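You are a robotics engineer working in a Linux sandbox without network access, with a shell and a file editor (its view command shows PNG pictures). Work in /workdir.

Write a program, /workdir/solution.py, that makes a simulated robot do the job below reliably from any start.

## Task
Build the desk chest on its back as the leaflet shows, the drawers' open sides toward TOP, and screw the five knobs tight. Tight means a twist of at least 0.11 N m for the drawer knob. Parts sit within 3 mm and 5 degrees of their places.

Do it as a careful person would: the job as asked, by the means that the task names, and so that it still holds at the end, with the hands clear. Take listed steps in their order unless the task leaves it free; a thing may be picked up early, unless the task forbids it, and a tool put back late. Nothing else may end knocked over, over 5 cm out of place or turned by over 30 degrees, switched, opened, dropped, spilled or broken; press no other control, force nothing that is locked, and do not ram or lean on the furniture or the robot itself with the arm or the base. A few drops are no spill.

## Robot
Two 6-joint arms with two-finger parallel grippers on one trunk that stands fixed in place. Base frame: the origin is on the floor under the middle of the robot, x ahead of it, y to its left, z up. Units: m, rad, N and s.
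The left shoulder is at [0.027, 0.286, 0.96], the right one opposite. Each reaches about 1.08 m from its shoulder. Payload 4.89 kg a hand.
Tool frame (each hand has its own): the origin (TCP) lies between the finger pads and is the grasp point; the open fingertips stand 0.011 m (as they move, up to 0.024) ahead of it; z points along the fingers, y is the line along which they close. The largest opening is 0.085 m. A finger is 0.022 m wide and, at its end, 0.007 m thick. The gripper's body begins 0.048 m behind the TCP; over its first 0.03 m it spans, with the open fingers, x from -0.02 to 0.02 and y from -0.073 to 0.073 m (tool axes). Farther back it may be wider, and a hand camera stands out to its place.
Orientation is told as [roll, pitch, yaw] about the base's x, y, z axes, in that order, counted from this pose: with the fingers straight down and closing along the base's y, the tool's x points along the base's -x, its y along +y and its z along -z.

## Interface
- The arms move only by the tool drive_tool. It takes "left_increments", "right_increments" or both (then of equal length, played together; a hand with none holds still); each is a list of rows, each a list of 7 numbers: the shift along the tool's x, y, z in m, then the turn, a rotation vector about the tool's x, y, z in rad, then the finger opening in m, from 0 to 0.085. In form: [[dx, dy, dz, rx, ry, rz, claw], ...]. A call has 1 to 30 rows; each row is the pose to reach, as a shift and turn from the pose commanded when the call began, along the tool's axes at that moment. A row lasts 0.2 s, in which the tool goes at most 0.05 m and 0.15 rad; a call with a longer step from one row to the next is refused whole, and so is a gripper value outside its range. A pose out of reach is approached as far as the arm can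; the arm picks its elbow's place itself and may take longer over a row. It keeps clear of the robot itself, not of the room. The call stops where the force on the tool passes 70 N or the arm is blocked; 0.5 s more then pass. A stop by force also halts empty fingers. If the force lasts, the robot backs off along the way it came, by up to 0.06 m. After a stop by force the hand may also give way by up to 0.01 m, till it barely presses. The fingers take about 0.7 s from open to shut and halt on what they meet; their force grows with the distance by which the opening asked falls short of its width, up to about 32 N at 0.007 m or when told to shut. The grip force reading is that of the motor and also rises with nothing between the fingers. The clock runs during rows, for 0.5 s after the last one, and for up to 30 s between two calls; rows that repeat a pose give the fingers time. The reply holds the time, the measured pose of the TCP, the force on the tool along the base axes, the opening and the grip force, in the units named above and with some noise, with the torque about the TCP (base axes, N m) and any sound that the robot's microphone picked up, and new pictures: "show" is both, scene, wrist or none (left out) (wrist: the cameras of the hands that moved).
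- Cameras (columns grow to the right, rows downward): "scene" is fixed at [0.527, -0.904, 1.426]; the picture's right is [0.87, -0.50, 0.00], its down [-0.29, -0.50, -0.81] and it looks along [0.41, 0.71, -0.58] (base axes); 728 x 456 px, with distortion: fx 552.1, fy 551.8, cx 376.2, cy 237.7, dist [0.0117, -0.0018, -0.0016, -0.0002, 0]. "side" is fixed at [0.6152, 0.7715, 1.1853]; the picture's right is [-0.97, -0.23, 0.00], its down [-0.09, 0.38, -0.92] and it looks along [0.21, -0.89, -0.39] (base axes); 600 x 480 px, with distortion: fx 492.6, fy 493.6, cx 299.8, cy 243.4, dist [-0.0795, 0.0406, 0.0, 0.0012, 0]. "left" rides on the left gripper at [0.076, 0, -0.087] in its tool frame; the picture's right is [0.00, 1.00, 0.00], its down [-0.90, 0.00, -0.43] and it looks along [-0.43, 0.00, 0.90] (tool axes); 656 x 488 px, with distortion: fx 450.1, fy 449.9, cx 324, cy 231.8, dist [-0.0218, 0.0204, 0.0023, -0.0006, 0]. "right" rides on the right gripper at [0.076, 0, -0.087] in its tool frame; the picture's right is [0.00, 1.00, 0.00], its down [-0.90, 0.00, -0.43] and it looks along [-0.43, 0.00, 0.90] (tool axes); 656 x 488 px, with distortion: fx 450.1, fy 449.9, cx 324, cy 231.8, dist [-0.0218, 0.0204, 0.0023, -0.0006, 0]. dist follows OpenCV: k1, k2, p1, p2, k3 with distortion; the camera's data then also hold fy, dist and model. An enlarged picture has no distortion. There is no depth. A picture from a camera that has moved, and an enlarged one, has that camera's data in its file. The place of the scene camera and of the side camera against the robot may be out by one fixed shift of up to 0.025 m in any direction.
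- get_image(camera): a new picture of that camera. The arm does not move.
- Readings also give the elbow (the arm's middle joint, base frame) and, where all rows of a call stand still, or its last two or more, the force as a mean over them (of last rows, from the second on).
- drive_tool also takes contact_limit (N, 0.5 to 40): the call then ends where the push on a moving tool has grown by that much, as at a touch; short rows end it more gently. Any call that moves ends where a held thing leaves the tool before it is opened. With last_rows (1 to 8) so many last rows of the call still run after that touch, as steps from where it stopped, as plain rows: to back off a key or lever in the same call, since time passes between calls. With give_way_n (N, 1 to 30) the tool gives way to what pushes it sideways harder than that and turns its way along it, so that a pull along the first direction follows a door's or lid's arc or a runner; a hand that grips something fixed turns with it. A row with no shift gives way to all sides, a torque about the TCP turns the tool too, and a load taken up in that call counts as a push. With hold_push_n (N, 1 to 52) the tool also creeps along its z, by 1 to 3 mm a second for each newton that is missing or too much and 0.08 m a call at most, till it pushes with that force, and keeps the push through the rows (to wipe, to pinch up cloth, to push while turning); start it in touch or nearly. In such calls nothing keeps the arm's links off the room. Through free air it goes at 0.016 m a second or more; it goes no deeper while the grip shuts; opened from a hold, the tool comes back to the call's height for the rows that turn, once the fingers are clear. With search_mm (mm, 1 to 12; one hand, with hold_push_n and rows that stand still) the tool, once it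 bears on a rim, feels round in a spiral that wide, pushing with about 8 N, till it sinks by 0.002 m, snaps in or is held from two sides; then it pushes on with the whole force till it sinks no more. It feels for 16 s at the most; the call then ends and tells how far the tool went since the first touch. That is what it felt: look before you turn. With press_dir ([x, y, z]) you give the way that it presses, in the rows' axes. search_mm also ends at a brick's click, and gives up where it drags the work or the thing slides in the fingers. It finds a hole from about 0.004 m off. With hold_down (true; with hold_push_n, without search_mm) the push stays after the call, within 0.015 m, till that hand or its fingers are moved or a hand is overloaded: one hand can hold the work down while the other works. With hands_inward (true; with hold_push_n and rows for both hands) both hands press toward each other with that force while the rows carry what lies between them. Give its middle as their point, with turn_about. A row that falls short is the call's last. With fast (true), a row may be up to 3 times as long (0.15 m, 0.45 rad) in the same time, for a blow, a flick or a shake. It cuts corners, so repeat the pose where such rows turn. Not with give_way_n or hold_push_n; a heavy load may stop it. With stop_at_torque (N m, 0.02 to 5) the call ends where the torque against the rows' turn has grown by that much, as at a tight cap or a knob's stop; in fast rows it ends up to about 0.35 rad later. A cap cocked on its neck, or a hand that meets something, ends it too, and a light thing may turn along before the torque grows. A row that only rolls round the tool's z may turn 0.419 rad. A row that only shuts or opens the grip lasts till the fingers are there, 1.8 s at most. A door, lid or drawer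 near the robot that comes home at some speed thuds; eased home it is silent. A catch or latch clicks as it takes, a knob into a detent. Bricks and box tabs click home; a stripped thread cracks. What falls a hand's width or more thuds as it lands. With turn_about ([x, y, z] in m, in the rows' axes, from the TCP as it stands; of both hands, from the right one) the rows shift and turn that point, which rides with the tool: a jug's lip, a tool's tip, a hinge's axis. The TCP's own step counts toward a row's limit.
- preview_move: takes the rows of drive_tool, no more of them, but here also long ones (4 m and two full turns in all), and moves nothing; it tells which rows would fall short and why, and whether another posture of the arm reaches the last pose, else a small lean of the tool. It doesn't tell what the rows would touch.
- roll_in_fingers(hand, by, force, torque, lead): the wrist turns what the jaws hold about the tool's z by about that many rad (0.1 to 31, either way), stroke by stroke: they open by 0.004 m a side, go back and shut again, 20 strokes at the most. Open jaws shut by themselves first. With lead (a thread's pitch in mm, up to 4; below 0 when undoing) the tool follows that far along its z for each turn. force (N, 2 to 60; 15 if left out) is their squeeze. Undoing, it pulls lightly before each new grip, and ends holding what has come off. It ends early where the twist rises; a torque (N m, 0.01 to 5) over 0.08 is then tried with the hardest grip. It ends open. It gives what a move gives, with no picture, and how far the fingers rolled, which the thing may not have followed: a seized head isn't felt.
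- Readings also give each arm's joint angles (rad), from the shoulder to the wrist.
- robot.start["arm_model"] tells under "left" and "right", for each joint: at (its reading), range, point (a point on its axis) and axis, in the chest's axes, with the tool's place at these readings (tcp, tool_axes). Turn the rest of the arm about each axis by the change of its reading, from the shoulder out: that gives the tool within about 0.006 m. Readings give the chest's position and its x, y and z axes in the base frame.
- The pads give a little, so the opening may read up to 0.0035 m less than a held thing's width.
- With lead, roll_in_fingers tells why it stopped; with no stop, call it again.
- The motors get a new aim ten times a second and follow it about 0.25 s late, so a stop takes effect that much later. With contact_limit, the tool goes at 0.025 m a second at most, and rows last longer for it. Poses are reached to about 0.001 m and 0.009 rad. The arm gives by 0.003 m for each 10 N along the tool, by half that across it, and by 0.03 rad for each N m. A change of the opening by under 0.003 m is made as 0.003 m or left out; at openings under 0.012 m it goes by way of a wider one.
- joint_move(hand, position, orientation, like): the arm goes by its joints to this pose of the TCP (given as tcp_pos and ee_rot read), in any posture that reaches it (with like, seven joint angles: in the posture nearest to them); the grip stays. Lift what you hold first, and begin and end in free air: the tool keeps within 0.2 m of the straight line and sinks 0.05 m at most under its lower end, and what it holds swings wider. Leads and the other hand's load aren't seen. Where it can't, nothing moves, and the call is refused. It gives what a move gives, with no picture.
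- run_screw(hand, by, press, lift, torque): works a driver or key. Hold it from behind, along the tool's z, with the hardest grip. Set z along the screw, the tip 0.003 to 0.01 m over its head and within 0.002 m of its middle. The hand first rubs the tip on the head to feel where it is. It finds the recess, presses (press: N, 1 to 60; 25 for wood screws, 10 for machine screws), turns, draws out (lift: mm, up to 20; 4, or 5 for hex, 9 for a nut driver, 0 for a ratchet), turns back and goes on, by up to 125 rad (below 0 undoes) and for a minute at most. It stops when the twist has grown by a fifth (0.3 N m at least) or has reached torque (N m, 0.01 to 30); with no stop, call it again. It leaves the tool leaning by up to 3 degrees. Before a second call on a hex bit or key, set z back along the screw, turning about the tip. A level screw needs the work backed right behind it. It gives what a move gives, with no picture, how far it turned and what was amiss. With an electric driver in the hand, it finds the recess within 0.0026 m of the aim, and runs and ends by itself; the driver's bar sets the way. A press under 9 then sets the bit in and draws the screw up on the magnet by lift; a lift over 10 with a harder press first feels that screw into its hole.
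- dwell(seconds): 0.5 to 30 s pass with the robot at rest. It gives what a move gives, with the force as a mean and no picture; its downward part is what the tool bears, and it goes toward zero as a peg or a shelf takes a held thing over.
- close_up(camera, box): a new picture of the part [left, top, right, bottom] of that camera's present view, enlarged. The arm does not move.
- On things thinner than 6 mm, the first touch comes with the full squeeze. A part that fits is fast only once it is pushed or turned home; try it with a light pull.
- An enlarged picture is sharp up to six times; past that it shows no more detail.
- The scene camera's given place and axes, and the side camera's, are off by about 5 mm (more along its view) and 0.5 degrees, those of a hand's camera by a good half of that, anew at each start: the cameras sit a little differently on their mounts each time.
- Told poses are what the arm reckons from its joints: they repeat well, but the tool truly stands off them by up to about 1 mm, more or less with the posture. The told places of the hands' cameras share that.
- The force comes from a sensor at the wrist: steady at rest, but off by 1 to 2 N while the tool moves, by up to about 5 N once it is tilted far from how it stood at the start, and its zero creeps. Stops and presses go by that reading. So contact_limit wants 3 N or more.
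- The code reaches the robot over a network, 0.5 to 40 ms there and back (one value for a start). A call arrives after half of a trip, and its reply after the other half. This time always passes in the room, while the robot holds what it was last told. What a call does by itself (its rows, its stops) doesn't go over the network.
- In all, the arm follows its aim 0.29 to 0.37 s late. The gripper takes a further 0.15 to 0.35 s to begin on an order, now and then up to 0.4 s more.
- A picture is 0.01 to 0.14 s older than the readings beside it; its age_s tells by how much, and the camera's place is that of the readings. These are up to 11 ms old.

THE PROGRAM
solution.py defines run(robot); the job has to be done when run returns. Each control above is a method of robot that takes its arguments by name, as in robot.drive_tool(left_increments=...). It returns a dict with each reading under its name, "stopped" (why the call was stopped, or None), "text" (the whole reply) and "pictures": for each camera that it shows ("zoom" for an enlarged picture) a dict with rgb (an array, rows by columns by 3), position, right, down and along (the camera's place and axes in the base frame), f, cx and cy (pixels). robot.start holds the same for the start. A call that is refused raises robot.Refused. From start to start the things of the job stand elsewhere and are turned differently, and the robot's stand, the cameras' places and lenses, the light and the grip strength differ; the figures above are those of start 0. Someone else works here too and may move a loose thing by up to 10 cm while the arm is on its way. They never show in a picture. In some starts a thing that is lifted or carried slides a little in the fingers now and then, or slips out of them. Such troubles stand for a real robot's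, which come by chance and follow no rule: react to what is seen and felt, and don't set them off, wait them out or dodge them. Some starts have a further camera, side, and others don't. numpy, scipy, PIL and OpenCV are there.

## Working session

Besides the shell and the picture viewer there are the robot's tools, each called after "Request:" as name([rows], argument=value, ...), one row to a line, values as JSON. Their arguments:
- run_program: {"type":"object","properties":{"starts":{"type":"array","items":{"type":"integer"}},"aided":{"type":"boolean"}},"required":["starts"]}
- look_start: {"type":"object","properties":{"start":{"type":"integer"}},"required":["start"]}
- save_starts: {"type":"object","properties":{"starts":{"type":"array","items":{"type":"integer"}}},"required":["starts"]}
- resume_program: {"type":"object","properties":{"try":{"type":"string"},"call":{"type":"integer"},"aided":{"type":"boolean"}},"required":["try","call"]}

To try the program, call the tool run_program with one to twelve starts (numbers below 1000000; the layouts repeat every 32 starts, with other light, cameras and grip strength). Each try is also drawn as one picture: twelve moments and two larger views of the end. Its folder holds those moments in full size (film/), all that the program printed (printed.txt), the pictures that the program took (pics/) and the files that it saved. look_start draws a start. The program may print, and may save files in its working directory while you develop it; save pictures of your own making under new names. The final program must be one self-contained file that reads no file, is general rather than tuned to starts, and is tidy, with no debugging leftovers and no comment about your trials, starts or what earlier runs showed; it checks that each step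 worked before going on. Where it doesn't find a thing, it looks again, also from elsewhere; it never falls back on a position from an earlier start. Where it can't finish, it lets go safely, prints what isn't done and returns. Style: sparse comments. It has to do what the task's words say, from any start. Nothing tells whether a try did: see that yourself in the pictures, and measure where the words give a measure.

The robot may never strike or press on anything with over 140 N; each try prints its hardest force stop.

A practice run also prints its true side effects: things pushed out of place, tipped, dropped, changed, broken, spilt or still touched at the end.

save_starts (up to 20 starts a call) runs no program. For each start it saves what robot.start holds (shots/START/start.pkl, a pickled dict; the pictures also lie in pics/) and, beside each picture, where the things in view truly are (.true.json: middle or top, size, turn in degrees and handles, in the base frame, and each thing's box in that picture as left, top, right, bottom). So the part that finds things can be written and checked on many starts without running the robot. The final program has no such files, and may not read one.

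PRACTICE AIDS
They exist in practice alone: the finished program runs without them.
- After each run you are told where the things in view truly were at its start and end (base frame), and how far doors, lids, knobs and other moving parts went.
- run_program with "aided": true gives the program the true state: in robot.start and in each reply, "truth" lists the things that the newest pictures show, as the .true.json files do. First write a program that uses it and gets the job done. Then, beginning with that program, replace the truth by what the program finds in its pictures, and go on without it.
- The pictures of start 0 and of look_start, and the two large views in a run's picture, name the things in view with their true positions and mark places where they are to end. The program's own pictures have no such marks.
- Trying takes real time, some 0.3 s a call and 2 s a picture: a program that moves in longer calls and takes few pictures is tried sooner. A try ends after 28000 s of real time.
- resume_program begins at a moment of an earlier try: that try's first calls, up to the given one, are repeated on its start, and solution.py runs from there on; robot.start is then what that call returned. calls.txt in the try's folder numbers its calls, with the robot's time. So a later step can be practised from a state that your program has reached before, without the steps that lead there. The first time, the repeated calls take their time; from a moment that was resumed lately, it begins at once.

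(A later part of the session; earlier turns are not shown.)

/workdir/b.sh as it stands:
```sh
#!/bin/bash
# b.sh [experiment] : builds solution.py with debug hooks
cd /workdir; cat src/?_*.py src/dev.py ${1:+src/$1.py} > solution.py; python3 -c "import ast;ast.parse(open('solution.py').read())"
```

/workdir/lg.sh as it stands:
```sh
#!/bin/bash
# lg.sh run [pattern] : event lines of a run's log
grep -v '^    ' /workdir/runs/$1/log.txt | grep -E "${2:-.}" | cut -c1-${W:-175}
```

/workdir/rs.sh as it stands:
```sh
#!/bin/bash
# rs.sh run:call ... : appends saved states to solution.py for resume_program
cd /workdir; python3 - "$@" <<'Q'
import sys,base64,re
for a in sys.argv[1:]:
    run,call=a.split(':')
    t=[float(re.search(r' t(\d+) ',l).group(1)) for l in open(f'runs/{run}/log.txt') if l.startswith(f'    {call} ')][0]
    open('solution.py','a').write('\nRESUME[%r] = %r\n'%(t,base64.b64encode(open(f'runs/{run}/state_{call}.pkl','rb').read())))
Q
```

```bash
cd /workdir && cat src/dev.py && cat src/j_job.py
```

```text
# ---- development only
import pickle, os, time, traceback, base64, random
np.set_printoptions(suppress=True, linewidth=200, precision=4)
_LOG = open('log.txt', 'w')
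def L(*a):
    print(*map(short, a), file=_LOG); _LOG.flush()
def short(x):
    if isinstance(x, np.ndarray) and x.shape == (4, 4): return 'T%s%s' % (x[:3, 3].round(4), turn_of(x @ DOWN if x[2, 2] < -0.3 else x).round(2))
    if isinstance(x, Arm): return x.name
    if isinstance(x, (float, np.floating)): return '%.3f' % x
    return str(x)
def diff(A, B):
    D = inv(A) @ B
    return 'd%s%s' % ((place(D) * 1000).round(1), (turn_of(D) * 1000).round().astype(int))
_n, TAG, TRUTH, CALLS, JOB, ALL = [0], ['v'], [None], [0], [None], {}
DROP = {}
RESUME = {}
class Spy:
    def __init__(s, robot):
        s._r = robot; s.start = dict(robot.start); s.Refused = robot.Refused
        if robot.start['time'] > 1: s.start['pictures'] = {k: robot.get_image(camera=k)['pictures'][k] for k in ('left', 'right')}
    def __getattr__(s, k):
        f = getattr(s._r, k)
        def g(**kw):
            r = f(**kw); CALLS[0] += 1
            if r.get('truth') and r.get('pictures'):
                T = r['truth']; TRUTH[0] = T if isinstance(T, list) else T['things']
            return r
        return g
def nearest(shape, T):
    arm = JOB[0].bench.right if T[1, 3] < 0 else JOB[0].bench.left
    c = carry(arm.station @ T, (0, 0, 0.0045 * (shape in DRAWERS)))
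    ts = [t for t in TRUTH[0] or [] if shape.name in t['name']]
    if not ts: return 'truth -'
    t = min(ts, key=lambda t: norm(np.array(t['centre']) - c))
    return 'truth%s y%s t%s' % (((np.array(t['centre']) - c) * 1000).round().astype(int), t['yaw'], t['tilt'])
def state():
    b = JOB[0].bench; seats = list(itertools.chain(*STEPS))
    return dict(arms=[(a.station, a.mount, a.aim, a.claw, a.cast, a.camera) for a in b.arms], leaflet=b.leaflet, parked=b.arms.index(b.parked) if b.parked else None,
                things=[(t.pose, t.lost, seats.index(t.seat) if t.seat else None) for t in b.things],
                loads=[(b.things.index(a.load), a.hold, a.width) if a.load else None for a in b.arms])
def restore(b, st):
    seats = list(itertools.chain(*STEPS))
    for a, v in zip(b.arms, st['arms']): a.station, a.mount, a.aim, a.claw, a.cast, a.camera = v[:6]; a.read(a.reply)
    b.leaflet = st['leaflet']; b.parked = None if st['parked'] is None else b.arms[st['parked']]
    for t, (pose, lost, seat) in zip(b.things, st['things']): t.pose, t.lost, t.seat = pose, lost, None if seat is None else seats[seat]
def hook(owner, name):
    def deco(f):
        old = owner[name] if isinstance(owner, dict) else getattr(owner, name)
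        def new(*a, **k): return f(old, *a, **k)
        owner.__setitem__(name, new) if isinstance(owner, dict) else setattr(owner, name, new)
    return deco
G = globals()
@hook(View, '__init__')
def _(old, self, picture, arm):
    old(self, picture, arm)
    _n[0] += 1
    self.name = name = '%03d_%s_%s' % (_n[0], TAG[0], arm.name[0])
    cv2.imwrite(name + '.png', picture['rgb'][:, :, ::-1])
    pickle.dump(dict(picture={k: v for k, v in picture.items() if k != 'rgb'}, station=arm.station, mount=arm.mount, camera=arm.camera, cast=arm.cast, truth=TRUTH[0], tool=arm.pose, gap=arm.gap, state=state()), open(name + '.pkl', 'wb'))
@hook(Arm, 'drive')
def _(old, self, poses, claw=None, **o):
    try:
        return old(self, poses, claw, **o)
    finally:
        e = np.r_[self.pose[:3, 3] - poses[-1][:3, 3], turn_of(self.pose @ inv(poses[-1]))] * 1000
        extra = [l for l in self.reply['text'].split('\n') if l.startswith('heard')]
        L('   ', CALLS[0], self.name[0], 't%.0f' % self.reply['time'], len(poses), self.pose, 'e', np.round(e, 1), 'F', np.round(self.force, 1), 'M', np.round(self.moment, 2), 'b%.2f' % (self.wrist_moment @ self.pose[:3, 1]), 'g', '%.4f' % self.gap, 'm%.3f' % self.spare(self.pose), (self.reply['stopped'] or '')[8:75], *extra)
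def tagged(owner, name, tag):
    @hook(owner, name)
    def _(old, *a, **k):
        before, TAG[0] = TAG[0], tag
        try: return old(*a, **k)
        finally: TAG[0] = before
for o, n, t in ((Bench, 'locate_station', 'cal'), (Bench, 'survey', 'sur'), (Bench, 'study', 'study'), (Bench, 'review', 'rev'), (Bench, 'search', 'close'),
                (G, 'take', 'take'), (G, 'regard', 'held'), (Bench, 'locate_stud', 'stud'), (G, 'set_on', 'seton'), (Bench, 'confirm', 'home')): tagged(o, n, t)
@hook(Bench, 'check')
def _(old, self, thing, views):
    before, sc = thing.pose, Scene(views, self.known(thing))
    r = old(self, thing, views)
    T = sc.refine(thing.shape, thing.pose) if thing.seat else thing.pose
    L(' check', views[-1].name, thing.shape.name, 'LOST' if thing.lost else 'seated' if thing.seat else 'ok', 's%.2f' % sc.score(thing.shape, T), 'vis%.2f' % sc.tally(thing.shape.edges, T)[1], diff(before, T), nearest(thing.shape, T))
    return r
@hook(Scene, 'search')
def _(old, self, shape, centre, reach, *a):
    t = time.time(); r = old(self, shape, centre, reach, *a)
    L(' search', self.sights[-1].view.name, shape.name, centre.round(3), [round(float(s), 2) for s, _ in r[:3]], *([r[0][1], nearest(shape, r[0][1])] if r else []), '%.0fs' % (time.time() - t))
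    return r
@hook(Scene, 'open_side')
def _(old, *a):
    r = old(*a); L(' votes', r); return r
@hook(Bench, 'survey')
def _(old, self):
    old(self); L('SURVEY lost:', [t.shape.name for t in self.lost()])
@hook(Planner, 'best')
def _(old, self, aside=False):
    t = time.time(); p = old(self, aside)
    def desc(g): return '%s w%.0f tip%s tilt%.2f' % (g.arm.name[0], g.width * 1000, np.round(carry(g.hold, (0, 0, fingertip(g.width))) * 1000).astype(int), np.arccos(min(1, -g.tool[2, 2])))
    L('PLAN', self.shape.name, self.thing.pose, 'aside' * aside, *(['NONE'] if p is None else ['%.2f' % p.cost, desc(p.take), '->', p.seat.name if p.seat else short(p.put.pose)]))
    return p
@hook(G, 'close_on')
def _(old, arm, thing, grip, T):
    L(' last look', diff(grip.tool, T)); return old(arm, thing, grip, T)
@hook(G, 'regard')
def _(old, bench, arm):
    before = arm.hold; ALL['m'] = []; r = old(bench, arm); m = ALL.pop('m'); s, T, sc = max(m, key=lambda p: p[0])
    L(' regard', _n[0], r, 's%.2f/%.2f' % (m[0][0], s), diff(before, inv(T) @ sc.sights[0].view.tool), 'TAKEN' * (arm.hold is not before), nearest(arm.load.shape, arm.pose @ inv(arm.hold)))
    return r
@hook(Scene, 'match')
def _(old, self, edges, poses, *a):
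    r = old(self, edges, poses, *a)
    if 'm' in ALL and poses.ndim == 2: ALL['m'].append((r, poses, self))
    return r
@hook(Bench, 'locate_stud')
def _(old, self, arm, seat):
    n = _n[0]; r = old(self, arm, seat); L(' stud', _n[0] - n, None if r is None else ((r - place(seat.pose))[:2] * 1000).round(1)); return r
@hook(G, 'find_lane')
def _(old, bench, thing):
    t = time.time(); r = old(bench, thing); L(' LANE', *(['NONE'] if r is None else [len(r), r[0], r[-1]]), '%.0fs' % (time.time() - t)); return r
@hook(G, 'press_home')
def _(old, *a):
    L(' PRESS'); return old(*a)
@hook(G, 'enter')
def _(old, *a):
    r = old(*a)
    if not r: L(' enter failed')
    return r
@hook(G, 'screw')
def _(old, *a):
    t = a[0].reply['time']; r = old(*a); L(' screw', r, '%.0fs' % (a[0].reply['time'] - t), a[3], a[4]); return r
@hook(Job, 'advance')
def _(old, self):
    self.bench.left.rest(1)
    pickle.dump(state(), open('state_%d.pkl' % CALLS[0], 'wb'))
    L('ADVANCE call', CALLS[0], 'open', len(self.open_seats()))
    try: return old(self)
    except Trouble as e:
        L('TROUBLE', e); ALL['troubles'] = ALL.get('troubles', 0) + 1
        if ALL['troubles'] > DROP.get('most', 8): raise RuntimeError('too many troubles')
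        raise
@hook(Arm, 'travel')
def _(old, self, end, boxes, **o):
    if self.load and random.random() < DROP.get(self.load.shape.name, 0) and not getattr(self.load, 'dropped', False):
        self.load.dropped = True
        path = self.route(self.goal, end, boxes, carry(inv(self.hold), self.load.shape.core), self.width)
        k = random.randrange(len(path)); rows = [self.goal]
        for T in path[:k + 1]: rows.extend(between(rows[-1], T, 0.048, 0.14))
        more = list(rows)
        for T in path[k + 1:k + 3]: more.extend(between(more[-1], T, 0.048, 0.14))
        more = more[:len(rows) + 1]
        self.drive(more[1:], claw=[0] * (len(more) - 3) + [min(OPEN, self.width + 0.008)] * 2 if len(more) > 3 else min(OPEN, self.width + 0.008))
        L('FORCED DROP', self.load.shape.name, k, len(path), self.pose @ inv(self.hold))
        self.lose_load()
    return old(self, end, boxes, **o)
@hook(Job, '__init__')
def _(old, self, robot):
    old(self, robot); JOB[0] = self
@hook(Job, 'get_bearings')
def _(old, self):
    key = round(self.bench.left.reply['time'], 1)
    if key > 1:
        restore(self.bench, pickle.loads(base64.b64decode(min(RESUME.items(), key=lambda kv: abs(kv[0] - key))[1])))
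        ALL.get('resumed', lambda job: None)(self)
    else:
        old(self); L('BEARINGS', self.bench.left.station, self.bench.right.station, self.bench.leaflet)
@hook(G, 'run')
def _(old, robot):
    robot = Spy(robot)
    try: old(robot); L('END', [s.name for s in JOB[0].open_seats()])
    except Exception as e:
        L('CRASH', traceback.format_exc()[-900:]); print('CRASH', repr(e))


# ---------------------------------------------------------------- the job

PATIENCE, DEAR = 20, 11


class Job:
    def __init__(self, robot):
        self.bench, self.focus = Bench(robot), None

    def open_seats(self):
        return [seat for step in STEPS for seat in step if not any(thing.seat is seat for thing in self.bench.things)]

    def get_bearings(self):
        views = [view for arm in self.bench.arms for view in self.bench.locate_station(arm)]
        self.bench.leaflet = find_leaflet(views)
        self.bench.survey()

    def in_the_way(self, thing, poses, margin=0.0):
        """The highest stray thing that this one would meet at the poses."""
        points = carry(poses, thing.shape.core)
        strays = [other for other in self.bench.things if not (other is thing or other.seat or other.lost)]
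        return next((other for other in sorted(strays, key=lambda other: -other.pose[2, 3])
                     if clearance(points, 0, other.shape.boxes(other.pose)).min() < margin), None)

    def finish(self, thing, seat):
        """Makes sure that a thing in its guides is home."""
        for _ in range(3):
            if self.bench.confirm(thing, seat):
                return
            if thing.shape in (SIDE, KNOB):
                break
            press_home(self.bench, thing)
        thing.lost = True
        raise Trouble(f"the {seat.name} is not home")

    def carry_out(self, thing, plan):
        bench = self.bench
        try:
            if plan.seat and thing.shape is KNOB:
                screw_on(bench, thing, plan)
            else:
                take(bench, thing, plan.take)
                put_in(bench, plan.put.arm, plan.seat) if plan.seat else set_down(bench, plan.put.arm, plan.put.pose)
        except Dropped:
            if thing.shape is not KNOB and plan.seat and norm(place(thing.pose - plan.seat.pose)[:2]) < 0.02:
                thing.lost = False
                thing.lost = not bench.confirm(thing, plan.seat)
            raise
        except Trouble:
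            plan.take.arm.failed.append(plan.take.tool)
            thing.misses += 1
            raise
        if plan.seat:
            self.finish(thing, plan.seat)

    def drag_clear(self, thing, aside):
        """Drags a lying thing toward where it can be gripped, or takes something out of its lane. Tells whether it could."""
        lane = find_lane(self.bench, thing) if lie_of(thing)[1][2] < 0.03 else None
        if lane is None:
            return False
        stray = self.in_the_way(thing, np.concatenate([shifted(lane[min(3, len(lane) - 1):], z=-fall) for fall in (0, RACK_TOP)]), 0.007)
        if not stray:
            thing.misses = 0
            return drag(self.bench, thing, lane)
        self.bench.reserved = [Box(T @ thing.shape.body.pose, thing.shape.body.half + 0.012) for T in lane[::-3]]
        return not aside and self.shift(stray, stray.seats, True)

    def shift(self, thing, seats, aside=False):
        """Makes one move with the thing, toward one of the seats or just aside. Tells whether there was one."""
        self.focus = thing
        self.bench.study(thing)
        plan = plan_move(self.bench, thing, seats, aside)
        if (not plan or plan.cost + 3 * thing.misses > DEAR) and self.drag_clear(thing, aside):
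            return True
        if plan:
            self.carry_out(thing, plan)
        return bool(plan)

    def advance(self):
        """Makes one move toward filling a seat of the first step that is not finished."""
        self.bench.reserved, waiting = [], self.open_seats()
        seats = next(seats for step in STEPS if (seats := [seat for seat in step if seat in waiting]))
        things = [thing for thing in self.bench.things if not thing.seat and not thing.lost and set(thing.seats) & set(seats)]
        if seats[0].shape is KNOB or seats[0].shape in DRAWERS:
            things.sort(key=lambda thing: norm(place(thing.pose)[:2]))
        for thing in things:
            self.focus = thing
            own = [seat for seat in thing.seats if seat in seats]
            begun = [seat for seat in own if guided(thing, seat)]
            if begun and thing.shape is not KNOB:
                return self.finish(thing, begun[0])
            own = begun or own[:1 if thing.shape is KNOB else 5]
            over_seats = [shifted(seat.pose, z=np.arange(0, 0.1, 0.01)) for seat in own]
            stray = self.in_the_way(thing, np.concatenate(over_seats + [shifted(thing.pose, z=np.array([0.006, 0.015]))]))
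            if self.shift(stray, stray.seats, True) if stray else self.shift(thing, own):
                return
        raise Trouble(f"there is no way to get at the {seats[0].name}")

    def free_hands(self):
        """Sets down what the hands still hold."""
        for arm in self.bench.arms:
            try:
                if arm.load:
                    unload(self.bench, arm)
            except Trouble:
                if arm.load:
                    arm.move(shifted(arm.goal, z=-carry(arm.pose @ inv(arm.hold), arm.load.shape.core)[:, 2].min()), contact_limit=4)
                    let_go(self.bench, arm)

    def take_stock(self):
        self.free_hands()
        if self.focus and not self.focus.seat:
            self.bench.review(place(self.focus.pose))
        self.bench.find_lost()

    def work(self):
        """Goes on until the chest is built, or many moves in a row have filled no seat."""
        self.get_bearings()
        fewest, moves, unsure = math.inf, 0, False
        while self.open_seats() and moves < PATIENCE:
            try:
                self.take_stock() if unsure else self.advance()
                unsure = False
            except Trouble as trouble:
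                print("Trouble:", trouble)
                unsure = True
            moves = moves + 1 if len(self.open_seats()) >= fewest else 0
            fewest = min(fewest, len(self.open_seats()))


def run(robot):
    job = Job(robot)
    for step in [job.work, job.free_hands] + [partial(job.bench.park, arm) for arm in job.bench.arms]:
        try:
            step()
        except Trouble as trouble:
            print("Stopped:", trouble)
    missing = [seat.name for seat in job.open_seats()]
    print("Not done: " + ", ".join(missing) if missing else "The chest is built and its knobs are tight.")
```

```bash
cd /workdir && ./b.sh x6 && ./rs.sh 038_start73:124 038_start64:225 038_start74:211 038_start66:165 && cat src/i_drag.py && ls runs | tail -20
```

```text
# ---------------------------------------------------------------- dragging what can't be gripped

CELL, BRINK = 0.005, corners(BENCH)[0, 0] + 0.018


def lie_of(thing):
    """The pose and half sizes of a thing's body, with z its most upright axis and x the longer of the others."""
    body = thing.pose @ thing.shape.body.pose
    up = abs(body[2, :3]).argmax()
    long = np.argmax(thing.shape.body.half * (np.arange(3) != up))
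    x, z = body[:3, long], body[:3, up] * np.sign(body[2, up])
    lie = np.r_[np.c_[x, np.cross(z, x), z, place(body)], [[0, 0, 0, 1]]]
    return lie, thing.shape.body.half[[long, 3 - long - up, up]]


def relief(grid, boxes):
    """The height of the highest box over each point of the grid."""
    return np.max([np.maximum(100 - 100 * ray_hits(box, 100 * Z, grid - 100 * Z), 0) for box in boxes], 0).astype(np.float32)


def find_lane(bench, thing):
    """Poses that take a lying thing to open ground or, if it is too wide to grip, partly over the bench's front edge.

    The lane never goes up a step, and meets loose things only where it has to. None if there is no lane.
    """
    lie, half = lie_of(thing)
    heading, wide = math.atan2(lie[1, 0], lie[0, 0]), 2 * half[1] > OPEN - SLACK
    extent = abs(upright(0 * Z, -heading) @ lie)[:2, :3] @ half
    grid = level_grid((BRINK + 0.22, lie[1, 3], 0), (0.36, 0.48), CELL)
    yaws, inner = np.arange(-26, 27) * 0.06, np.s_[26:-26:2, 26:-26:2]

    def under(boxes, margin):
        heights, spots = relief(grid, boxes), level_grid(0 * Z, 0.17, CELL)
        masks = (np.all(abs(carry(upright(0 * Z, -heading - yaw), spots)[..., :2]) < extent + margin, -1) for yaw in yaws)
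        return np.array([cv2.dilate(heights, np.uint8(mask))[inner] for mask in masks])

    fixed = FIXTURES + [WALL] + LEAFLET.boxes(bench.leaflet) + [box for other in bench.things if other.seat for box in other.shape.boxes(other.pose)]
    level, near = under(fixed, -0.002), under(bench.boxes(thing), 0.012 if wide else 0.04)
    spots, nodes = grid[inner], np.arange(level.size).reshape(level.shape)
    toll = 1 + 30 * np.sqrt(near) + 4 * (spots[..., 0] < -0.21) + 20 * (abs(spots[..., 1]) > 0.52)
    if wide:
        goal = (under(fixed, 0.012) < 0.001) & (abs(spots[..., 0] - BRINK) < CELL)
    else:
        goal = (near < 0.001) & (abs(spots[..., 0] + 0.1) < 0.1)
    moves = np.array([move for move in itertools.product((-1, 0, 1), repeat=3) if any(move[1:])])
    here = nodes[1:-1, 1:-1, 1:-1].reshape(-1, 1).repeat(len(moves), 1)
    there = here + moves @ nodes.strides // nodes.itemsize
    downhill = level.flat[there] < level.flat[here] + 0.002
    graph = csr_matrix(((toll.flat[there] * norm(moves * (2, 1, 1), axis=1))[downhill], (here[downhill], there[downhill])), (nodes.size,) * 2)
    start = nodes[abs(yaws).argmin()].flat[norm(spots - place(lie), axis=-1).argmin()]
    costs, before = dijkstra(graph, indices=start, return_predecessors=True)
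    way = [np.argmin(np.where(goal.ravel(), costs, np.inf))]
    while before[way[0]] >= 0:
        way.insert(0, before[way[0]])
    if len(way) < 2 or not goal.flat[way[-1]]:
        return None
    k, i, j = np.unravel_index(way, nodes.shape)
    return upright(spots[i, j], yaws[k]) @ shifted(thing.pose, *-place(lie)[:2])


def drag(bench, thing, lane):
    """Presses on the thing with both fingertips and draws it along the lane as far as a hand can. Tells whether one could."""
    (lie, half), boxes = lie_of(thing), bench.boxes(thing)
    yaw, pitch = table(np.arange(24) * PI / 12, (0, -0.25, 0.25, -0.5, 0.5)).T
    gaps = np.clip(2 / np.maximum(abs(np.sin(yaw)) / half[0], abs(np.cos(yaw)) / half[1]) - 0.04, 0, 0.078)
    tools = lie @ tool(vectors(0, 0, half[2] + 0.011 * abs(np.sin(pitch))), yaw, pitch) @ frame(vectors(0, 0, -fingertip(gaps)))
    paths, options = (lane[:28] @ inv(thing.pose))[:, None] @ tools, []
    for arm in bench.arms:
        free = (arm.spare(paths) > 0.01) & (arm.room(paths, gaps, boxes) > 0.002) & (arm.spare(raised(paths, 0.04)) > 0.01)
        counts = np.cumprod(free, 0).sum(0)
        k = np.argmax(counts + 20 * gaps - pitch ** 2 - 0.1 * abs(arm.posture(tools)[1]))
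        options.append((counts[k], arm.spare(tools[k]), k, arm))
    count, _, k, arm = max(options, key=lambda option: option[:2])
    if count < 2:
        return False
    bench.clear_for(arm).travel(shifted(tools[k], z=0.03), bench.boxes(), claw=gaps[k], stay=2)
    thing.lost = True
    if arm.move(shifted(tools[k], z=-0.012), step=0.004, contact_limit=6):
        path = shifted(paths[np.r_[0, :count, count - 1], k], z=arm.goal[2, 3] - tools[k, 2, 3])
        arm.drive(path, hold_push_n=10, press_dir=(-arm.goal[2, :3]).tolist())
        arm.grip(gaps[k] + 0.006)
        thing.pose = lane[count - 1]
    arm.move(shifted(arm.goal, z=0.04), step=0.015)
    bench.find_lost()
    return True
037_start40
037_start42
037_start43
037_start44
037_start45
037_start46
038_start64
038_start65
038_start66
038_start67
038_start69
038_start70
038_start71
038_start73
038_start74
038_start75
038_start77
038_start79
039_start15
040_start73
```

Request:
resume_program(try="038_start73", call=124, aided=true)

```text
start 73: the program ran to its end; ended at 577 s after 192 calls; force stops 0; side effects: none; picture: runs/041_start73/film.png
truly, at the start (base frame, m): chest side middle [0.74, 0.47, 0.789], turned 90.0 degrees; chest side middle [0.739, 0.415, 0.789], turned -90.0 degrees; chest top middle [0.91, 0.37, 0.787], turned -90.0 degrees; chest shelf middle [0.96, 0.37, 0.787], turned -90.0 degrees; chest floor middle [0.86, 0.37, 0.787], turned -90.0 degrees; drawer divider middle [0.785, 0.36, 0.786], turned -90.0 degrees; drawer divider middle [0.785, 0.308, 0.786], turned -90.0 degrees; drawer divider middle [0.785, 0.256, 0.786], turned -90.0 degrees; chest foot middle [0.69, 0.345, 0.787], turned -90.0 degrees; chest foot middle [0.69, 0.275, 0.787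], turned -90.0 degrees; small drawer middle [0.696, -0.26, 0.787], turned 66.0 degrees; small drawer middle [0.801, -0.199, 0.787], turned 155.0 degrees; small drawer middle [0.809, -0.475, 0.787], turned -118.0 degrees; wide drawer middle [1.065, -0.126, 0.787], turned 96.0 degrees; wide drawer middle [0.993, -0.331, 0.787], turned 157.0 degrees; drawer knob middle [0.719, -0.356, 0.751], turned 122.0 degrees
truly, at the end (base frame, m): chest side middle [0.848, 0.173, 0.79], turned 90.0 degrees; chest side middle [0.621, -0.103, 0.747], turned -1.0 degrees; chest top middle [0.91, 0.37, 0.787], turned -90.0 degrees; chest shelf middle [0.96, 0.37, 0.787], turned -90.0 degrees; chest floor middle [0.86, 0.37, 0.787], turned -90.0 degrees; drawer divider middle [0.785, 0.36, 0.786], turned -90.0 degrees; drawer divider middle [0.785, 0.308, 0.786], turned -90.0 degrees; drawer divider middle [0.785, 0.256, 0.786], turned -90.0 degrees; chest foot middle [0.69, 0.345, 0.787], turned -90.0 degrees; chest foot middle [0.69, 0.275, 0.787], turned -90.0 degrees; small drawer middle [0.696, -0.26, 0.787], turned 66.0 degrees; small drawer middle [0.801, -0.2, 0.787], turned 156.0 degrees; small drawer middle [0.809, -0.475, 0.787], turned -118.0 degrees; wide drawer middle [1.065, -0.126, 0.787], turned 96.0 degrees; wide drawer middle [0.993, -0.331, 0.787], turned 157.0 degrees; drawer knob middle [0.719, -0.356, 0.751], turned 122.0 degrees
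Trouble: the right arm fell short
Trouble: the right arm fell short
Trouble: there is no way to get at the right side
Trouble: there is no way to get at the right side
Trouble: the right arm fell short
CRASH RuntimeError('enough 19')
```

```bash
cd /workdir && W=170 ./lg.sh 041_start73 'ADV|PLAN|LANE|TROUBLE|search|regard' ; grep -n -B3 -A1 'TROUBLE the right' runs/041_start73/log.txt | cut -c1-260
```

```text
ADVANCE call 1 open 19
PLAN side T[ 0.0009 -0.1563  0.0152][ 1.62  0.   -0.01]  NONE
 LANE 25 T[ 0.001  -0.1563  0.0152][ 1.62  0.   -0.01] T[-0.229  -0.1963  0.0152][ 1.62  0.   -0.01] 1s
PLAN knob T[-0.206  -0.1264  0.0117][-0.   -0.   -1.59] aside 3.93 l w23 tip[ 0  0 -5] tilt0.00 -> T[-0.15    0.12    0.0115][0. 0. 0.]
 regard 7 True s0.59/0.59 d[ 0.6  0.1 -0.7][ 0 -1  0]  truth[  19 -526  -26] y122.0 t0
ADVANCE call 23 open 19
PLAN side T[ 0.0007 -0.1565  0.0156][ 1.62  0.   -0.01]  NONE
 LANE 24 T[ 0.001  -0.1565  0.0156][ 1.62  0.   -0.01] T[-0.229  -0.1565  0.0156][ 1.62  0.   -0.01] 1s
 search 016_rev_r side [-0.229 -0.157  0.03 ] [0.66, 0.66, 0.66] T[-0.2172 -0.1536  0.006 ][ 1.58 -0.02 -0.03] truth[-2  0  0] y-1.0 t90 2s
 search 020_close_r side [-0.217 -0.154  0.006] [0.64, 0.64, 0.64] T[-0.218  -0.1534  0.0076][ 1.58 -0.01 -0.04] truth[-1  0 -1] y-1.0 t90 1s
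ADVANCE call 56 open 19
PLAN side T[-0.2179 -0.1536  0.0066][ 1.57 -0.02 -0.03]  4.95 r w14 tip[-51   0  -9] tilt1.57 -> right side
TROUBLE the right arm fell short
ADVANCE call 78 open 19
PLAN side T[-0.218  -0.1535  0.0064][ 1.57 -0.02 -0.03]  5.06 r w14 tip[-51   0  -9] tilt1.56 -> right side
TROUBLE the right arm fell short
ADVANCE call 99 open 19
PLAN side T[-0.2176 -0.1535  0.0063][ 1.56 -0.02 -0.03]  5.11 r w14 tip[-51   0 -18] tilt1.56 -> right side
PLAN side T[-0.2176 -0.1535  0.0063][ 1.56 -0.02 -0.03]  5.15 r w14 tip[-51   0   9] tilt1.56 -> right side
PLAN side T[-0.2176 -0.1535  0.0063][ 1.56 -0.02 -0.03]  5.45 r w14 tip[-51   0 -18] tilt1.56 -> right side
PLAN side T[-0.2176 -0.1535  0.0063][ 1.56 -0.02 -0.03]  5.49 r w14 tip[-51   0   9] tilt1.56 -> right side
PLAN side T[-0.2176 -0.1535  0.0063][ 1.56 -0.02 -0.03]  5.65 r w14 tip[-67   0   9] tilt1.56 -> right side
PLAN side T[-0.2176 -0.1535  0.0063][ 1.56 -0.02 -0.03]  5.72 r w14 tip[-67   0 -27] tilt1.56 -> right side
 LANE 2 T[-0.219  -0.1535  0.0063][ 1.56 -0.02 -0.03] T[-0.229  -0.1535  0.0063][ 1.56 -0.02 -0.03] 1s
 search 047_rev_r side [-0.229 -0.153  0.03 ] [0.67, 0.67, 0.66] T[-0.2272 -0.1534  0.0066][ 1.58 -0.02 -0.03] truth[-2  0  0] y-1.0 t90 2s
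 search 051_close_r side [-0.227 -0.153  0.007] [0.64, 0.64, 0.59] T[-0.2271 -0.1532  0.0072][ 1.58 -0.   -0.04] truth[-2  0 -1] y-1.0 t90 1s
ADVANCE call 131 open 19
PLAN side T[-0.2276 -0.1531  0.0067][ 1.57 -0.02 -0.03]  5.37 r w14 tip[-35   0   0] tilt1.56 -> right side
PLAN side T[-0.2276 -0.1531  0.0067][ 1.57 -0.02 -0.03]  5.52 r w14 tip[-51   0  27] tilt1.56 -> right side
PLAN side T[-0.2276 -0.1531  0.0067][ 1.57 -0.02 -0.03]  5.59 r w14 tip[-67   0  -9] tilt1.56 -> right side
PLAN side T[-0.2276 -0.1531  0.0067][ 1.57 -0.02 -0.03]  5.66 r w14 tip[-35   0  27] tilt1.56 -> right side
PLAN side T[-0.2276 -0.1531  0.0067][ 1.57 -0.02 -0.03]  5.80 r w14 tip[-67   0  -9] tilt1.56 -> right side
PLAN side T[-0.2276 -0.1531  0.0067][ 1.57 -0.02 -0.03]  5.83 r w14 tip[-51   0 -18] tilt1.56 -> right side
 LANE NONE 1s
TROUBLE there is no way to get at the right side
ADVANCE call 150 open 19
PLAN side T[-0.2275 -0.153   0.0066][ 1.57 -0.02 -0.03]  5.84 r w14 tip[-35   0  18] tilt1.56 -> right side
PLAN side T[-0.2275 -0.153   0.0066][ 1.57 -0.02 -0.03]  5.84 r w14 tip[-51   0  27] tilt1.56 -> right side
PLAN side T[-0.2275 -0.153   0.0066][ 1.57 -0.02 -0.03]  5.99 r w14 tip[-35   0  -9] tilt1.56 -> right side
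PLAN side T[-0.2275 -0.153   0.0066][ 1.57 -0.02 -0.03]  6.00 r w14 tip[-67   0 -18] tilt1.56 -> right side
PLAN side T[-0.2275 -0.153   0.0066][ 1.57 -0.02 -0.03]  6.33 r w14 tip[-67   0 -18] tilt1.56 -> right side
PLAN side T[-0.2275 -0.153   0.0066][ 1.57 -0.02 -0.03]  7.27 r w14 tip[-35   0   0] tilt1.56 -> T[-0.    -0.36   0.045][0.   0.   0.79]
 LANE NONE 1s
TROUBLE there is no way to get at the right side
ADVANCE call 169 open 19
PLAN side T[-0.2278 -0.1534  0.0069][ 1.56 -0.02 -0.03]  7.32 r w14 tip[-35   0  27] tilt1.56 -> T[-0.    -0.36   0.045][0.   0.   0.79]
PLAN side T[-0.2278 -0.1534  0.0069][ 1.56 -0.02 -0.03]  7.40 r w14 tip[-35   0   0] tilt1.56 -> T[-0.15   -0.16    0.0795][-1.21  1.21  1.21]
TROUBLE the right arm fell short
59- check 022_study_r side ok s0.62 vis0.78 d[-0.7  0.6 -0. ][-11  -2   7] truth[-1  0  0] y-1.0 t90
60-PLAN side T[-0.2179 -0.1536  0.0066][ 1.57 -0.02 -0.03]  4.95 r w14 tip[-51   0  -9] tilt1.57 -> right side
61-    62 r t334 34 T[-0.3119 -0.1998  0.1746][-1.53  0.54 -0.53] e [  2.9   0.2 167.6 -15.   14.    3.6] F [ 0.3  2.2 -2.8] M [ 0.39 -0.13 -0.01] b-0.16 g 0.0337 m0.485 
62:TROUBLE the right arm fell short
63-    64 r t342 34 T[-0.2194 -0.1531  0.3006][-0.08  0.32  0.51] e [-0.4  1.1 -0.   0.9  0.8  4. ] F [ 0.9 -0.1 -0.3] M [ 0.01  0.17 -0.04] b0.03 g 0.0847 m0.107 
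--
79- check 031_study_r side ok s0.62 vis0.78 d[-0.6  0.1 -0. ][-14  -3   1] truth[-1  0  0] y-1.0 t90
80-PLAN side T[-0.218  -0.1535  0.0064][ 1.57 -0.02 -0.03]  5.06 r w14 tip[-51   0  -9] tilt1.56 -> right side
81-    84 r t378 31 T[-0.3133 -0.2002  0.1854][0.66 1.85 1.81] e [  1.6  -0.2 178.4  -7.8   8.1   3.9] F [ 0.6  1.9 -2.4] M [ 0.33 -0.08  0.08] b0.19 g 0.0341 m0.488 
82:TROUBLE the right arm fell short
83-    85 r t385 30 T[-0.2193 -0.1537  0.3004][-0.08  0.32  0.5 ] e [-0.2  0.5 -0.2 -2.6  1.2 -4.2] F [ 0.6 -0.4 -0.6] M [ 0.06  0.12 -0.03] b0.00 g 0.0847 m0.107 
--
185-PLAN side T[-0.2278 -0.1534  0.0069][ 1.56 -0.02 -0.03]  7.32 r w14 tip[-35   0  27] tilt1.56 -> T[-0.    -0.36   0.045][0.   0.   0.79]
186-PLAN side T[-0.2278 -0.1534  0.0069][ 1.56 -0.02 -0.03]  7.40 r w14 tip[-35   0   0] tilt1.56 -> T[-0.15   -0.16    0.0795][-1.21  1.21  1.21]
187-    175 r t553 34 T[-0.3357 -0.1484  0.0792][1.23 1.2  1.17] e [ 0.5  1.3 71.2 -3.4  1.9 -1.8] F [-1.1  3.  -2.3] M [-0.01 -0.23 -0.3 ] b0.13 g 0.0343 m0.378 
188:TROUBLE the right arm fell short
189-    177 r t562 36 T[-0.2274 -0.1545  0.2994][-0.08  0.32  0.51] e [ 1.5 -0.5 -1.2  1.   4.4 -5.4] F [ 0.2 -0.5  0.2] M [ 0.07  0.05 -0.03] b0.03 g 0.0847 m0.114 
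```

View /workdir/runs/041_start73/film.png

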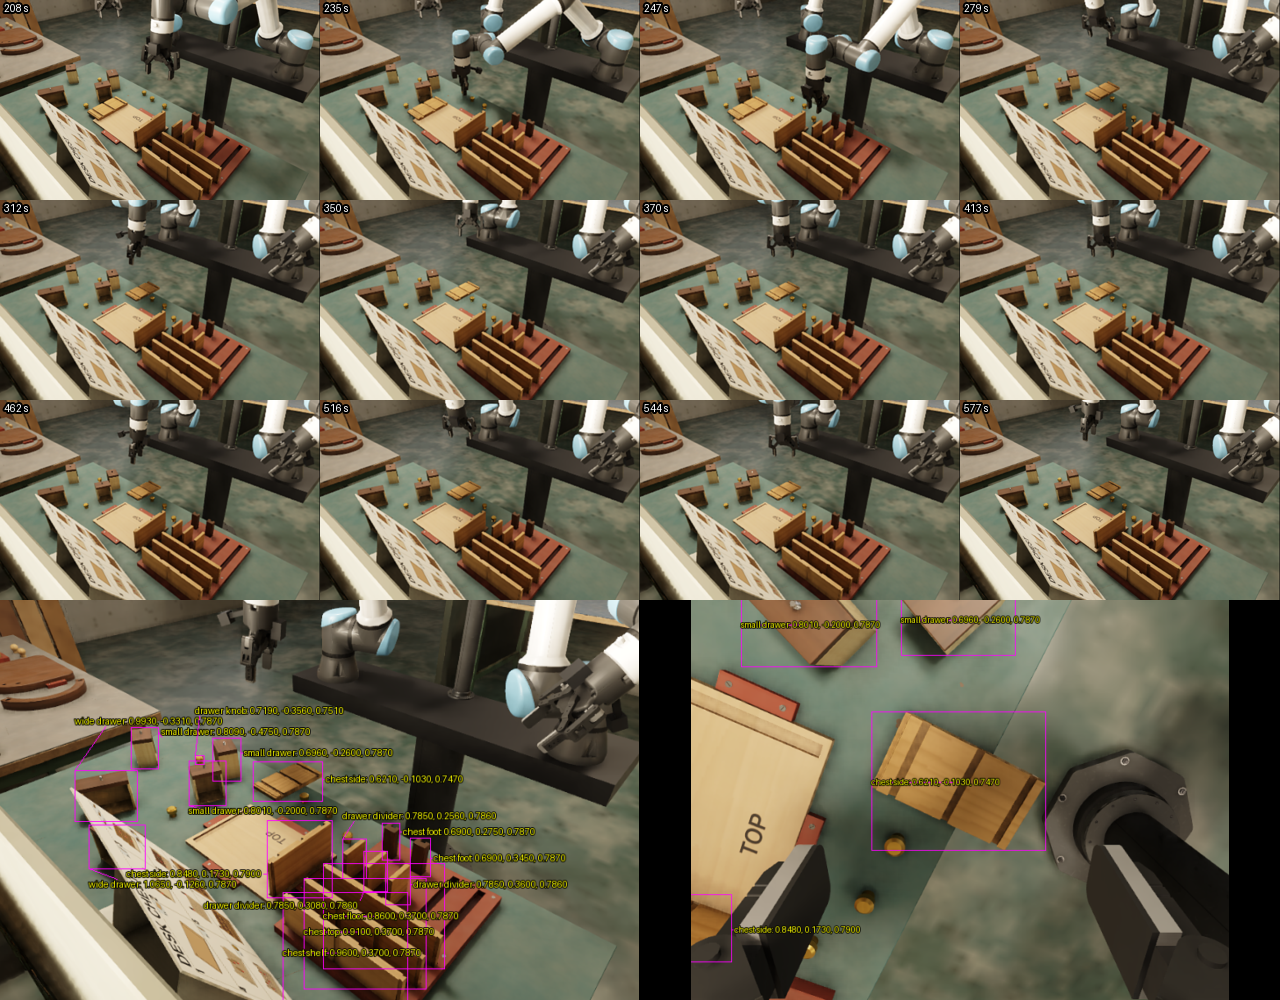

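```bash
cd /workdir && cat src/d_arm.py
```

```text
# ---------------------------------------------------------------- the arms

SLACK = 0.010  # the least by which the fingers open wider than what they take
GIVE = 0.00045  # of the arm, for each newton
SENSOR = 0.145  # behind the TCP; the moment about it is free of the force's noise
BLANKET = block((-0.6, 0.6), (-0.9, 0.9), (-0.1, 0.1))  # an empty hand travels over all that may stand on the bench
DETOURS = [(0, 0), (-0.04, 0), (-0.1, 0), (-0.2, 0), (-0.3, 0), (-0.1, 0.1), (-0.1, -0.1), (0, 0.1), (0, -0.1), (0.06, 0)]


def camera_pose(target, distance, heading, dip):
    """The pose of the tool from which its camera looks at the target."""
    along = np.array([math.cos(heading) * math.cos(dip), math.sin(heading) * math.cos(dip), -math.sin(dip)])
    return tool(target - along * distance, heading, dip + 0.444 - PI / 2) @ frame((-0.076, 0, 0.087))


def backed(T, by=0.05):
    return T @ frame(-by * Z)


class Arm:
    """Hold is the pose of the tool in the frame of its load; failed lists poses at which a step did not work."""

    def __init__(self, robot, name):
        self.robot, self.name = robot, name
        self.side = 1 if name == "left" else -1
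        self.shoulder = np.array([0.06, 0.42 * self.side, 0.96])
        self.station, self.mount, self.cast = frame((0.85, 0, 0.74)), np.eye(4), np.zeros(2)
        self.claw, self.failed, self.balks = OPEN, [], 0
        self.load = self.hold = self.width = None
        self.read(robot.start)
        self.aim, self.camera = self.told, inv(self.told) @ told_pose(robot.start["pictures"][name])

    def read(self, reply):
        self.reply = reply
        self.told = tool(reply[self.name + "_tcp_pos"], *reply[self.name + "_ee_rot"][::-1])
        self.force = self.station[:3, :3].T @ reply[self.name + "_force"]
        self.moment = self.station[:3, :3].T @ reply[self.name + "_moment"]
        self.wrist_moment = self.moment + np.cross(SENSOR * self.pose[:3, 2], self.force)
        self.gap = reply[self.name + "_opening"]

    @property
    def pose(self):
        return inv(self.station) @ self.told

    @property
    def goal(self):
        return inv(self.station) @ self.aim

    @property
    def base(self):
        return carry(inv(self.station), self.shoulder)

    def heading(self, point):
        return math.atan2(point[1] - self.base[1], point[0] - self.base[0])

    def posture(self, T):
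        """The reach to spare (-1 where a joint is out of its range), the last joint's angle, the wrist's three joints."""
        T = self.station @ T
        wrist = place(T) - 0.242 * T[..., :3, 2] - self.shoulder
        offset = self.side * np.arcsin(0.134 / np.maximum(norm(wrist[..., :2], axis=-1), 0.2))
        azimuth = np.arctan2(wrist[..., 1], wrist[..., 0]) + offset
        across = vectors(-np.sin(azimuth), np.cos(azimuth), 0)
        link = np.cross(T[..., :3, 2], across)
        spin = np.arctan2(*(-np.sum(T[..., :3, k] * link, -1) for k in (1, 0)))
        knee = wrist - 0.1 * unit(link)
        joints = np.stack([wrist, knee, knee + self.side * 0.134 * across], -2)
        spare = 0.817 - norm(joints[..., 2, :], axis=-1)
        toward_forearm = self.side * np.sum(T[..., :3, 2] * across, -1)
        able = (abs(toward_forearm + 0.1) < 0.8) & (abs(spin) < 2.9) & (spare < 0.52) & (self.side * wrist[..., 1] > -0.7)
        return np.where(able, spare, -1), spin, carry(inv(self.station), joints + self.shoulder)

    def spare(self, T):
        return self.posture(T)[0]

    def balls(self, T, gap, slack=0.0):
        centres, radii = hand_balls(gap, slack)
        return np.concatenate([carry(T, centres), self.posture(T)[2]], -2), np.r_[radii, [0.062] * 3]

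    def room(self, T, gap, boxes, slack=0.0, far=0.02):
        return clearance(*self.balls(T, gap, slack), boxes, far)

    def drive(self, poses, claw=None, **options):
        """Runs through the poses. Tells whether a touch ended the move."""
        claws = np.broadcast_to(self.claw if claw is None else claw, len(poses))
        self.claw = claws[-1]
        for first in range(0, len(poses), 30):
            steps = inv(self.goal) @ np.array(poses[first:first + 30])
            rows = np.round(np.c_[place(steps), turn_of(steps), claws[first:first + 30]], 4)
            try:
                self.read(self.robot.drive_tool(**{self.name + "_increments": rows.tolist()}, **options))
            except self.robot.Refused as refusal:
                raise Trouble(f"a move of the {self.name} arm was refused: {refusal}") from refusal
            start, self.aim = self.aim, self.aim @ frame(rows[-1, :3], rows[-1, 3:6])
            why = self.reply["stopped"]
            if why and "as far along as the tool got" in why:
                way = unit(place(self.aim) - place(start))
                self.aim = frame(way * (way @ (place(self.told) - place(self.aim)))) @ self.aim
                return True
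            if why:
                self.aim = self.told
                if self.load and ("left the tool" in why or self.gap < self.width - 0.004):
                    self.lose_load()
                if "torque grew" in why:
                    return True
                raise Trouble(f"the {self.name} arm stopped: {why}")
        if "hold_push_n" in options:
            self.aim = shifted(self.aim, z=self.told[2, 3] - self.aim[2, 3] - GIVE * options["hold_push_n"])
        if norm(place(self.told) - place(self.aim)) > 0.02:
            self.aim, self.balks = self.told, self.balks + 1
            raise Trouble(f"the {self.name} arm fell short")
        return False

    def lose_load(self):
        thing, self.load = self.load, None
        thing.pose, thing.lost = self.pose @ inv(self.hold), True
        self.grip(self.width + SLACK)
        self.move(backed(self.goal), step=0.02)
        raise Dropped(f"a {thing.shape.name} slipped out of the fingers")

    def move(self, *poses, step=0.04, swing=0.13, stay=0, **options):
        path = [self.goal]
        for T in poses:
            path.extend(between(path[-1], T, step, swing))
        return self.drive(path[1:] + path[-1:] * stay, **options)

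    def grip(self, claw):
        self.drive([self.goal], claw=min(claw, OPEN))

    def rest(self, rows=4):
        """Stands still, for steady readings."""
        self.drive([self.goal] * rows)

    def settle(self, T, lever=0.05):
        """Moves to T and takes out what the joints fall short of it."""
        self.move(T)
        for attempt in range(5):
            miss = inv(T) @ self.pose
            if math.hypot(norm(place(miss)), lever * norm(turn_of(miss))) < 0.0008 + 0.0001 * attempt:
                break
            self.aim = self.told
            self.move(T)

    def route(self, start, end, boxes, load=None, width=OPEN):
        """A way over the boxes, or None. A load, given as points in the tool frame, is carried as low as may be.

        Tall boxes may be passed as closely as the ends of the way lie to them.
        """
        def balls(path):
            centres, radii = self.balls(path, width)
            return (centres, radii) if load is None else (np.concatenate([centres, carry(path, load)], 1), np.r_[radii, [0.004] * len(load)])

        step, margin = (0.04, 0.03) if load is None else (0.02, 0.025)
        routes, ends = [], balls(np.array([start, end]))
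        berths = [([box for box in boxes if corners(box)[:, 2].max() <= 0.25] + [BLANKET] * (load is None), margin)]
        berths += [([box], clearance(*ends, [box], margin).min() - 0.002) for box in boxes if corners(box)[:, 2].max() > 0.25]
        for (x, y), turns in itertools.product(DETOURS, (0, 1, -1)):
            stops = [start, shifted(start, x, y), shifted(end, x, y), end]
            legs = [between(a, b, step, 0.125, n) for a, b, n in zip(stops, stops[1:], (0, turns, 0))]
            path = np.concatenate([[start], *legs, [end]] if x or y else [[start], legs[1], [end]])
            if self.spare(path[1:]).min() < -0.1:
                continue
            if load is not None:
                path[:, 2, 3] = min(start[2, 3], end[2, 3])
            (centres, radii), rise = balls(path), np.zeros(len(path))
            for group, berth in berths:
                rise += headroom(centres + rise[:, None, None] * Z, radii, group, berth)
            needed = path[:, 2, 3] + rise
            needed[[0, -2]] = np.maximum(needed[[0, -2]], (start[2, 3], end[2, 3]))
            count = np.arange(len(path))
            path[:, 2, 3] = np.max(needed - 0.04 * np.maximum(abs(count[:, None] - count) - 0.5, 0), 1)
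            path[-1] = end
            if self.spare(path[1:]).min() >= min(0.002, self.spare(start) - 0.003) and needed.max() < 0.75:
                if load is None:
                    return path
                middles = carry(path, load.mean(0))
                off_bench = clearance(middles[:, None] * (1, 1, 0), 0, [BENCH]) > 0
                routes.append((np.sum(0.02 + carry(path, load)[..., 2].min(1) + off_bench), len(routes), path))
        return min(routes)[2] if routes else None

    def unwind(self):
        """Goes back by the joints to how the arm stood at the start."""
        start = {key: self.robot.start[f"{self.name}_{key}"] for key in ("tcp_pos", "ee_rot", "joint angles")}
        try:
            self.read(self.robot.joint_move(hand=self.name, position=start["tcp_pos"], orientation=start["ee_rot"], like=start["joint angles"]))
        except self.robot.Refused as refusal:
            raise Trouble(f"the {self.name} arm is stuck: {refusal}") from refusal
        finally:
            self.aim, self.balks = self.told, 0

    def travel(self, end, boxes, **options):
        if self.balks >= 3 and not self.load:
            self.unwind()
        load = (carry(inv(self.hold), self.load.shape.core), self.width) if self.load else ()
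        path = self.route(self.goal, end, boxes, *load)
        if path is None:
            raise Trouble(f"the {self.name} arm has no way to {np.round(place(end), 3)}")
        self.move(*path[int(np.allclose(path[0], self.goal)):], step=0.048, swing=0.14, **options)
        lag = inv(self.aim) @ self.told
        self.aim, self.balks = self.aim @ frame(0.3 * place(lag), 0.3 * turn_of(lag)), 0

    def look(self):
        return View(self.robot.get_image(camera=self.name)["pictures"][self.name], self)

    def watch(self, other):
        """A picture of the other hand's load, enlarged twice."""
        usual = self.robot.start["pictures"][self.name]
        x, y, z = carry(inv(self.pose @ self.camera), place(other.pose @ inv(other.hold)))
        half = np.array(usual["rgb"].shape[1::-1]) // 2
        corner = np.clip(np.array([x, y]) / max(z, 0.01) * usual["f"] + half / 2, 0, half).astype(int)
        view = View(self.robot.close_up(camera=self.name, box=np.r_[corner, corner + half].tolist())["pictures"]["zoom"], self)
        view.hide(other.pose, other.gap)
        return view
```

```bash
cd /workdir && ls runs/041_start73 | grep -v '^[0-9]' | head -20; sed -n '60,66p' runs/041_start73/calls.txt | cut -c1-300; cat src/x5.py
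```

```text
calls.txt
film
film.png
log.txt
pics
printed.txt
solution.py
state_1.pkl
state_131.pkl
state_150.pkl
state_169.pkl
state_23.pkl
state_56.pkl
state_78.pkl
state_99.pkl
60 94.3 s drive_tool
61 101.6 s drive_tool
62 102.5 s drive_tool
63 103.7 s drive_tool
64 106.8 s drive_tool
65 106.8 s get_image
66 109.8 s drive_tool
def run(robot):
    rng = np.random.default_rng(1); out = []
    b = Bench(robot)
    for arm in b.arms:
        arm.station = frame((0.85, 0, 0.74))
    for arm in b.arms:
        other = b.left if arm is b.right else b.right
        x, y, z = carry(inv(other.station), other.shoulder + (0.47, 0.03 * other.side, 0.08))
        other.move(tool((x, y, z), math.atan2(-y, -x), -0.7))
        arm.move(tool((-0.1, 0.2 * arm.side, 0.25), 0, 0))
        n = 0
        while n < 250:
            p = rng.uniform((-0.22, -0.25, 0.02), (0.15, 0.6, 0.2)) * (1, arm.side, 1)
            a, tilt = rng.uniform(-PI, PI), rng.uniform(0.3, 1.35)
            T = frame(p, tilt * np.array([math.cos(a), math.sin(a), 0])) @ tool(0 * Z, rng.uniform(-PI, PI))
            paths = [between(arm.goal, T, 0.05, 0.15, k) for k in (0, 1, -1)]
            paths = [q for q in paths if arm.spare(q).min() > 0.005]
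            if not paths: continue
            path = paths[0]; path = path[np.unique(np.linspace(0, len(path) - 1, 30).round().astype(int))]
            steps = inv(arm.goal) @ path
            try: r = robot.preview_move(**{arm.name + '_increments': np.round(np.c_[place(steps), turn_of(steps), np.full(len(steps), 0.05)], 4).tolist()})
            except robot.Refused as e: r = {'text': 'REFUSED ' + str(e)}
            out.append((arm.name, path, r['text'])); n += 1
    pickle.dump(out, open('prev.pk', 'wb'))
```

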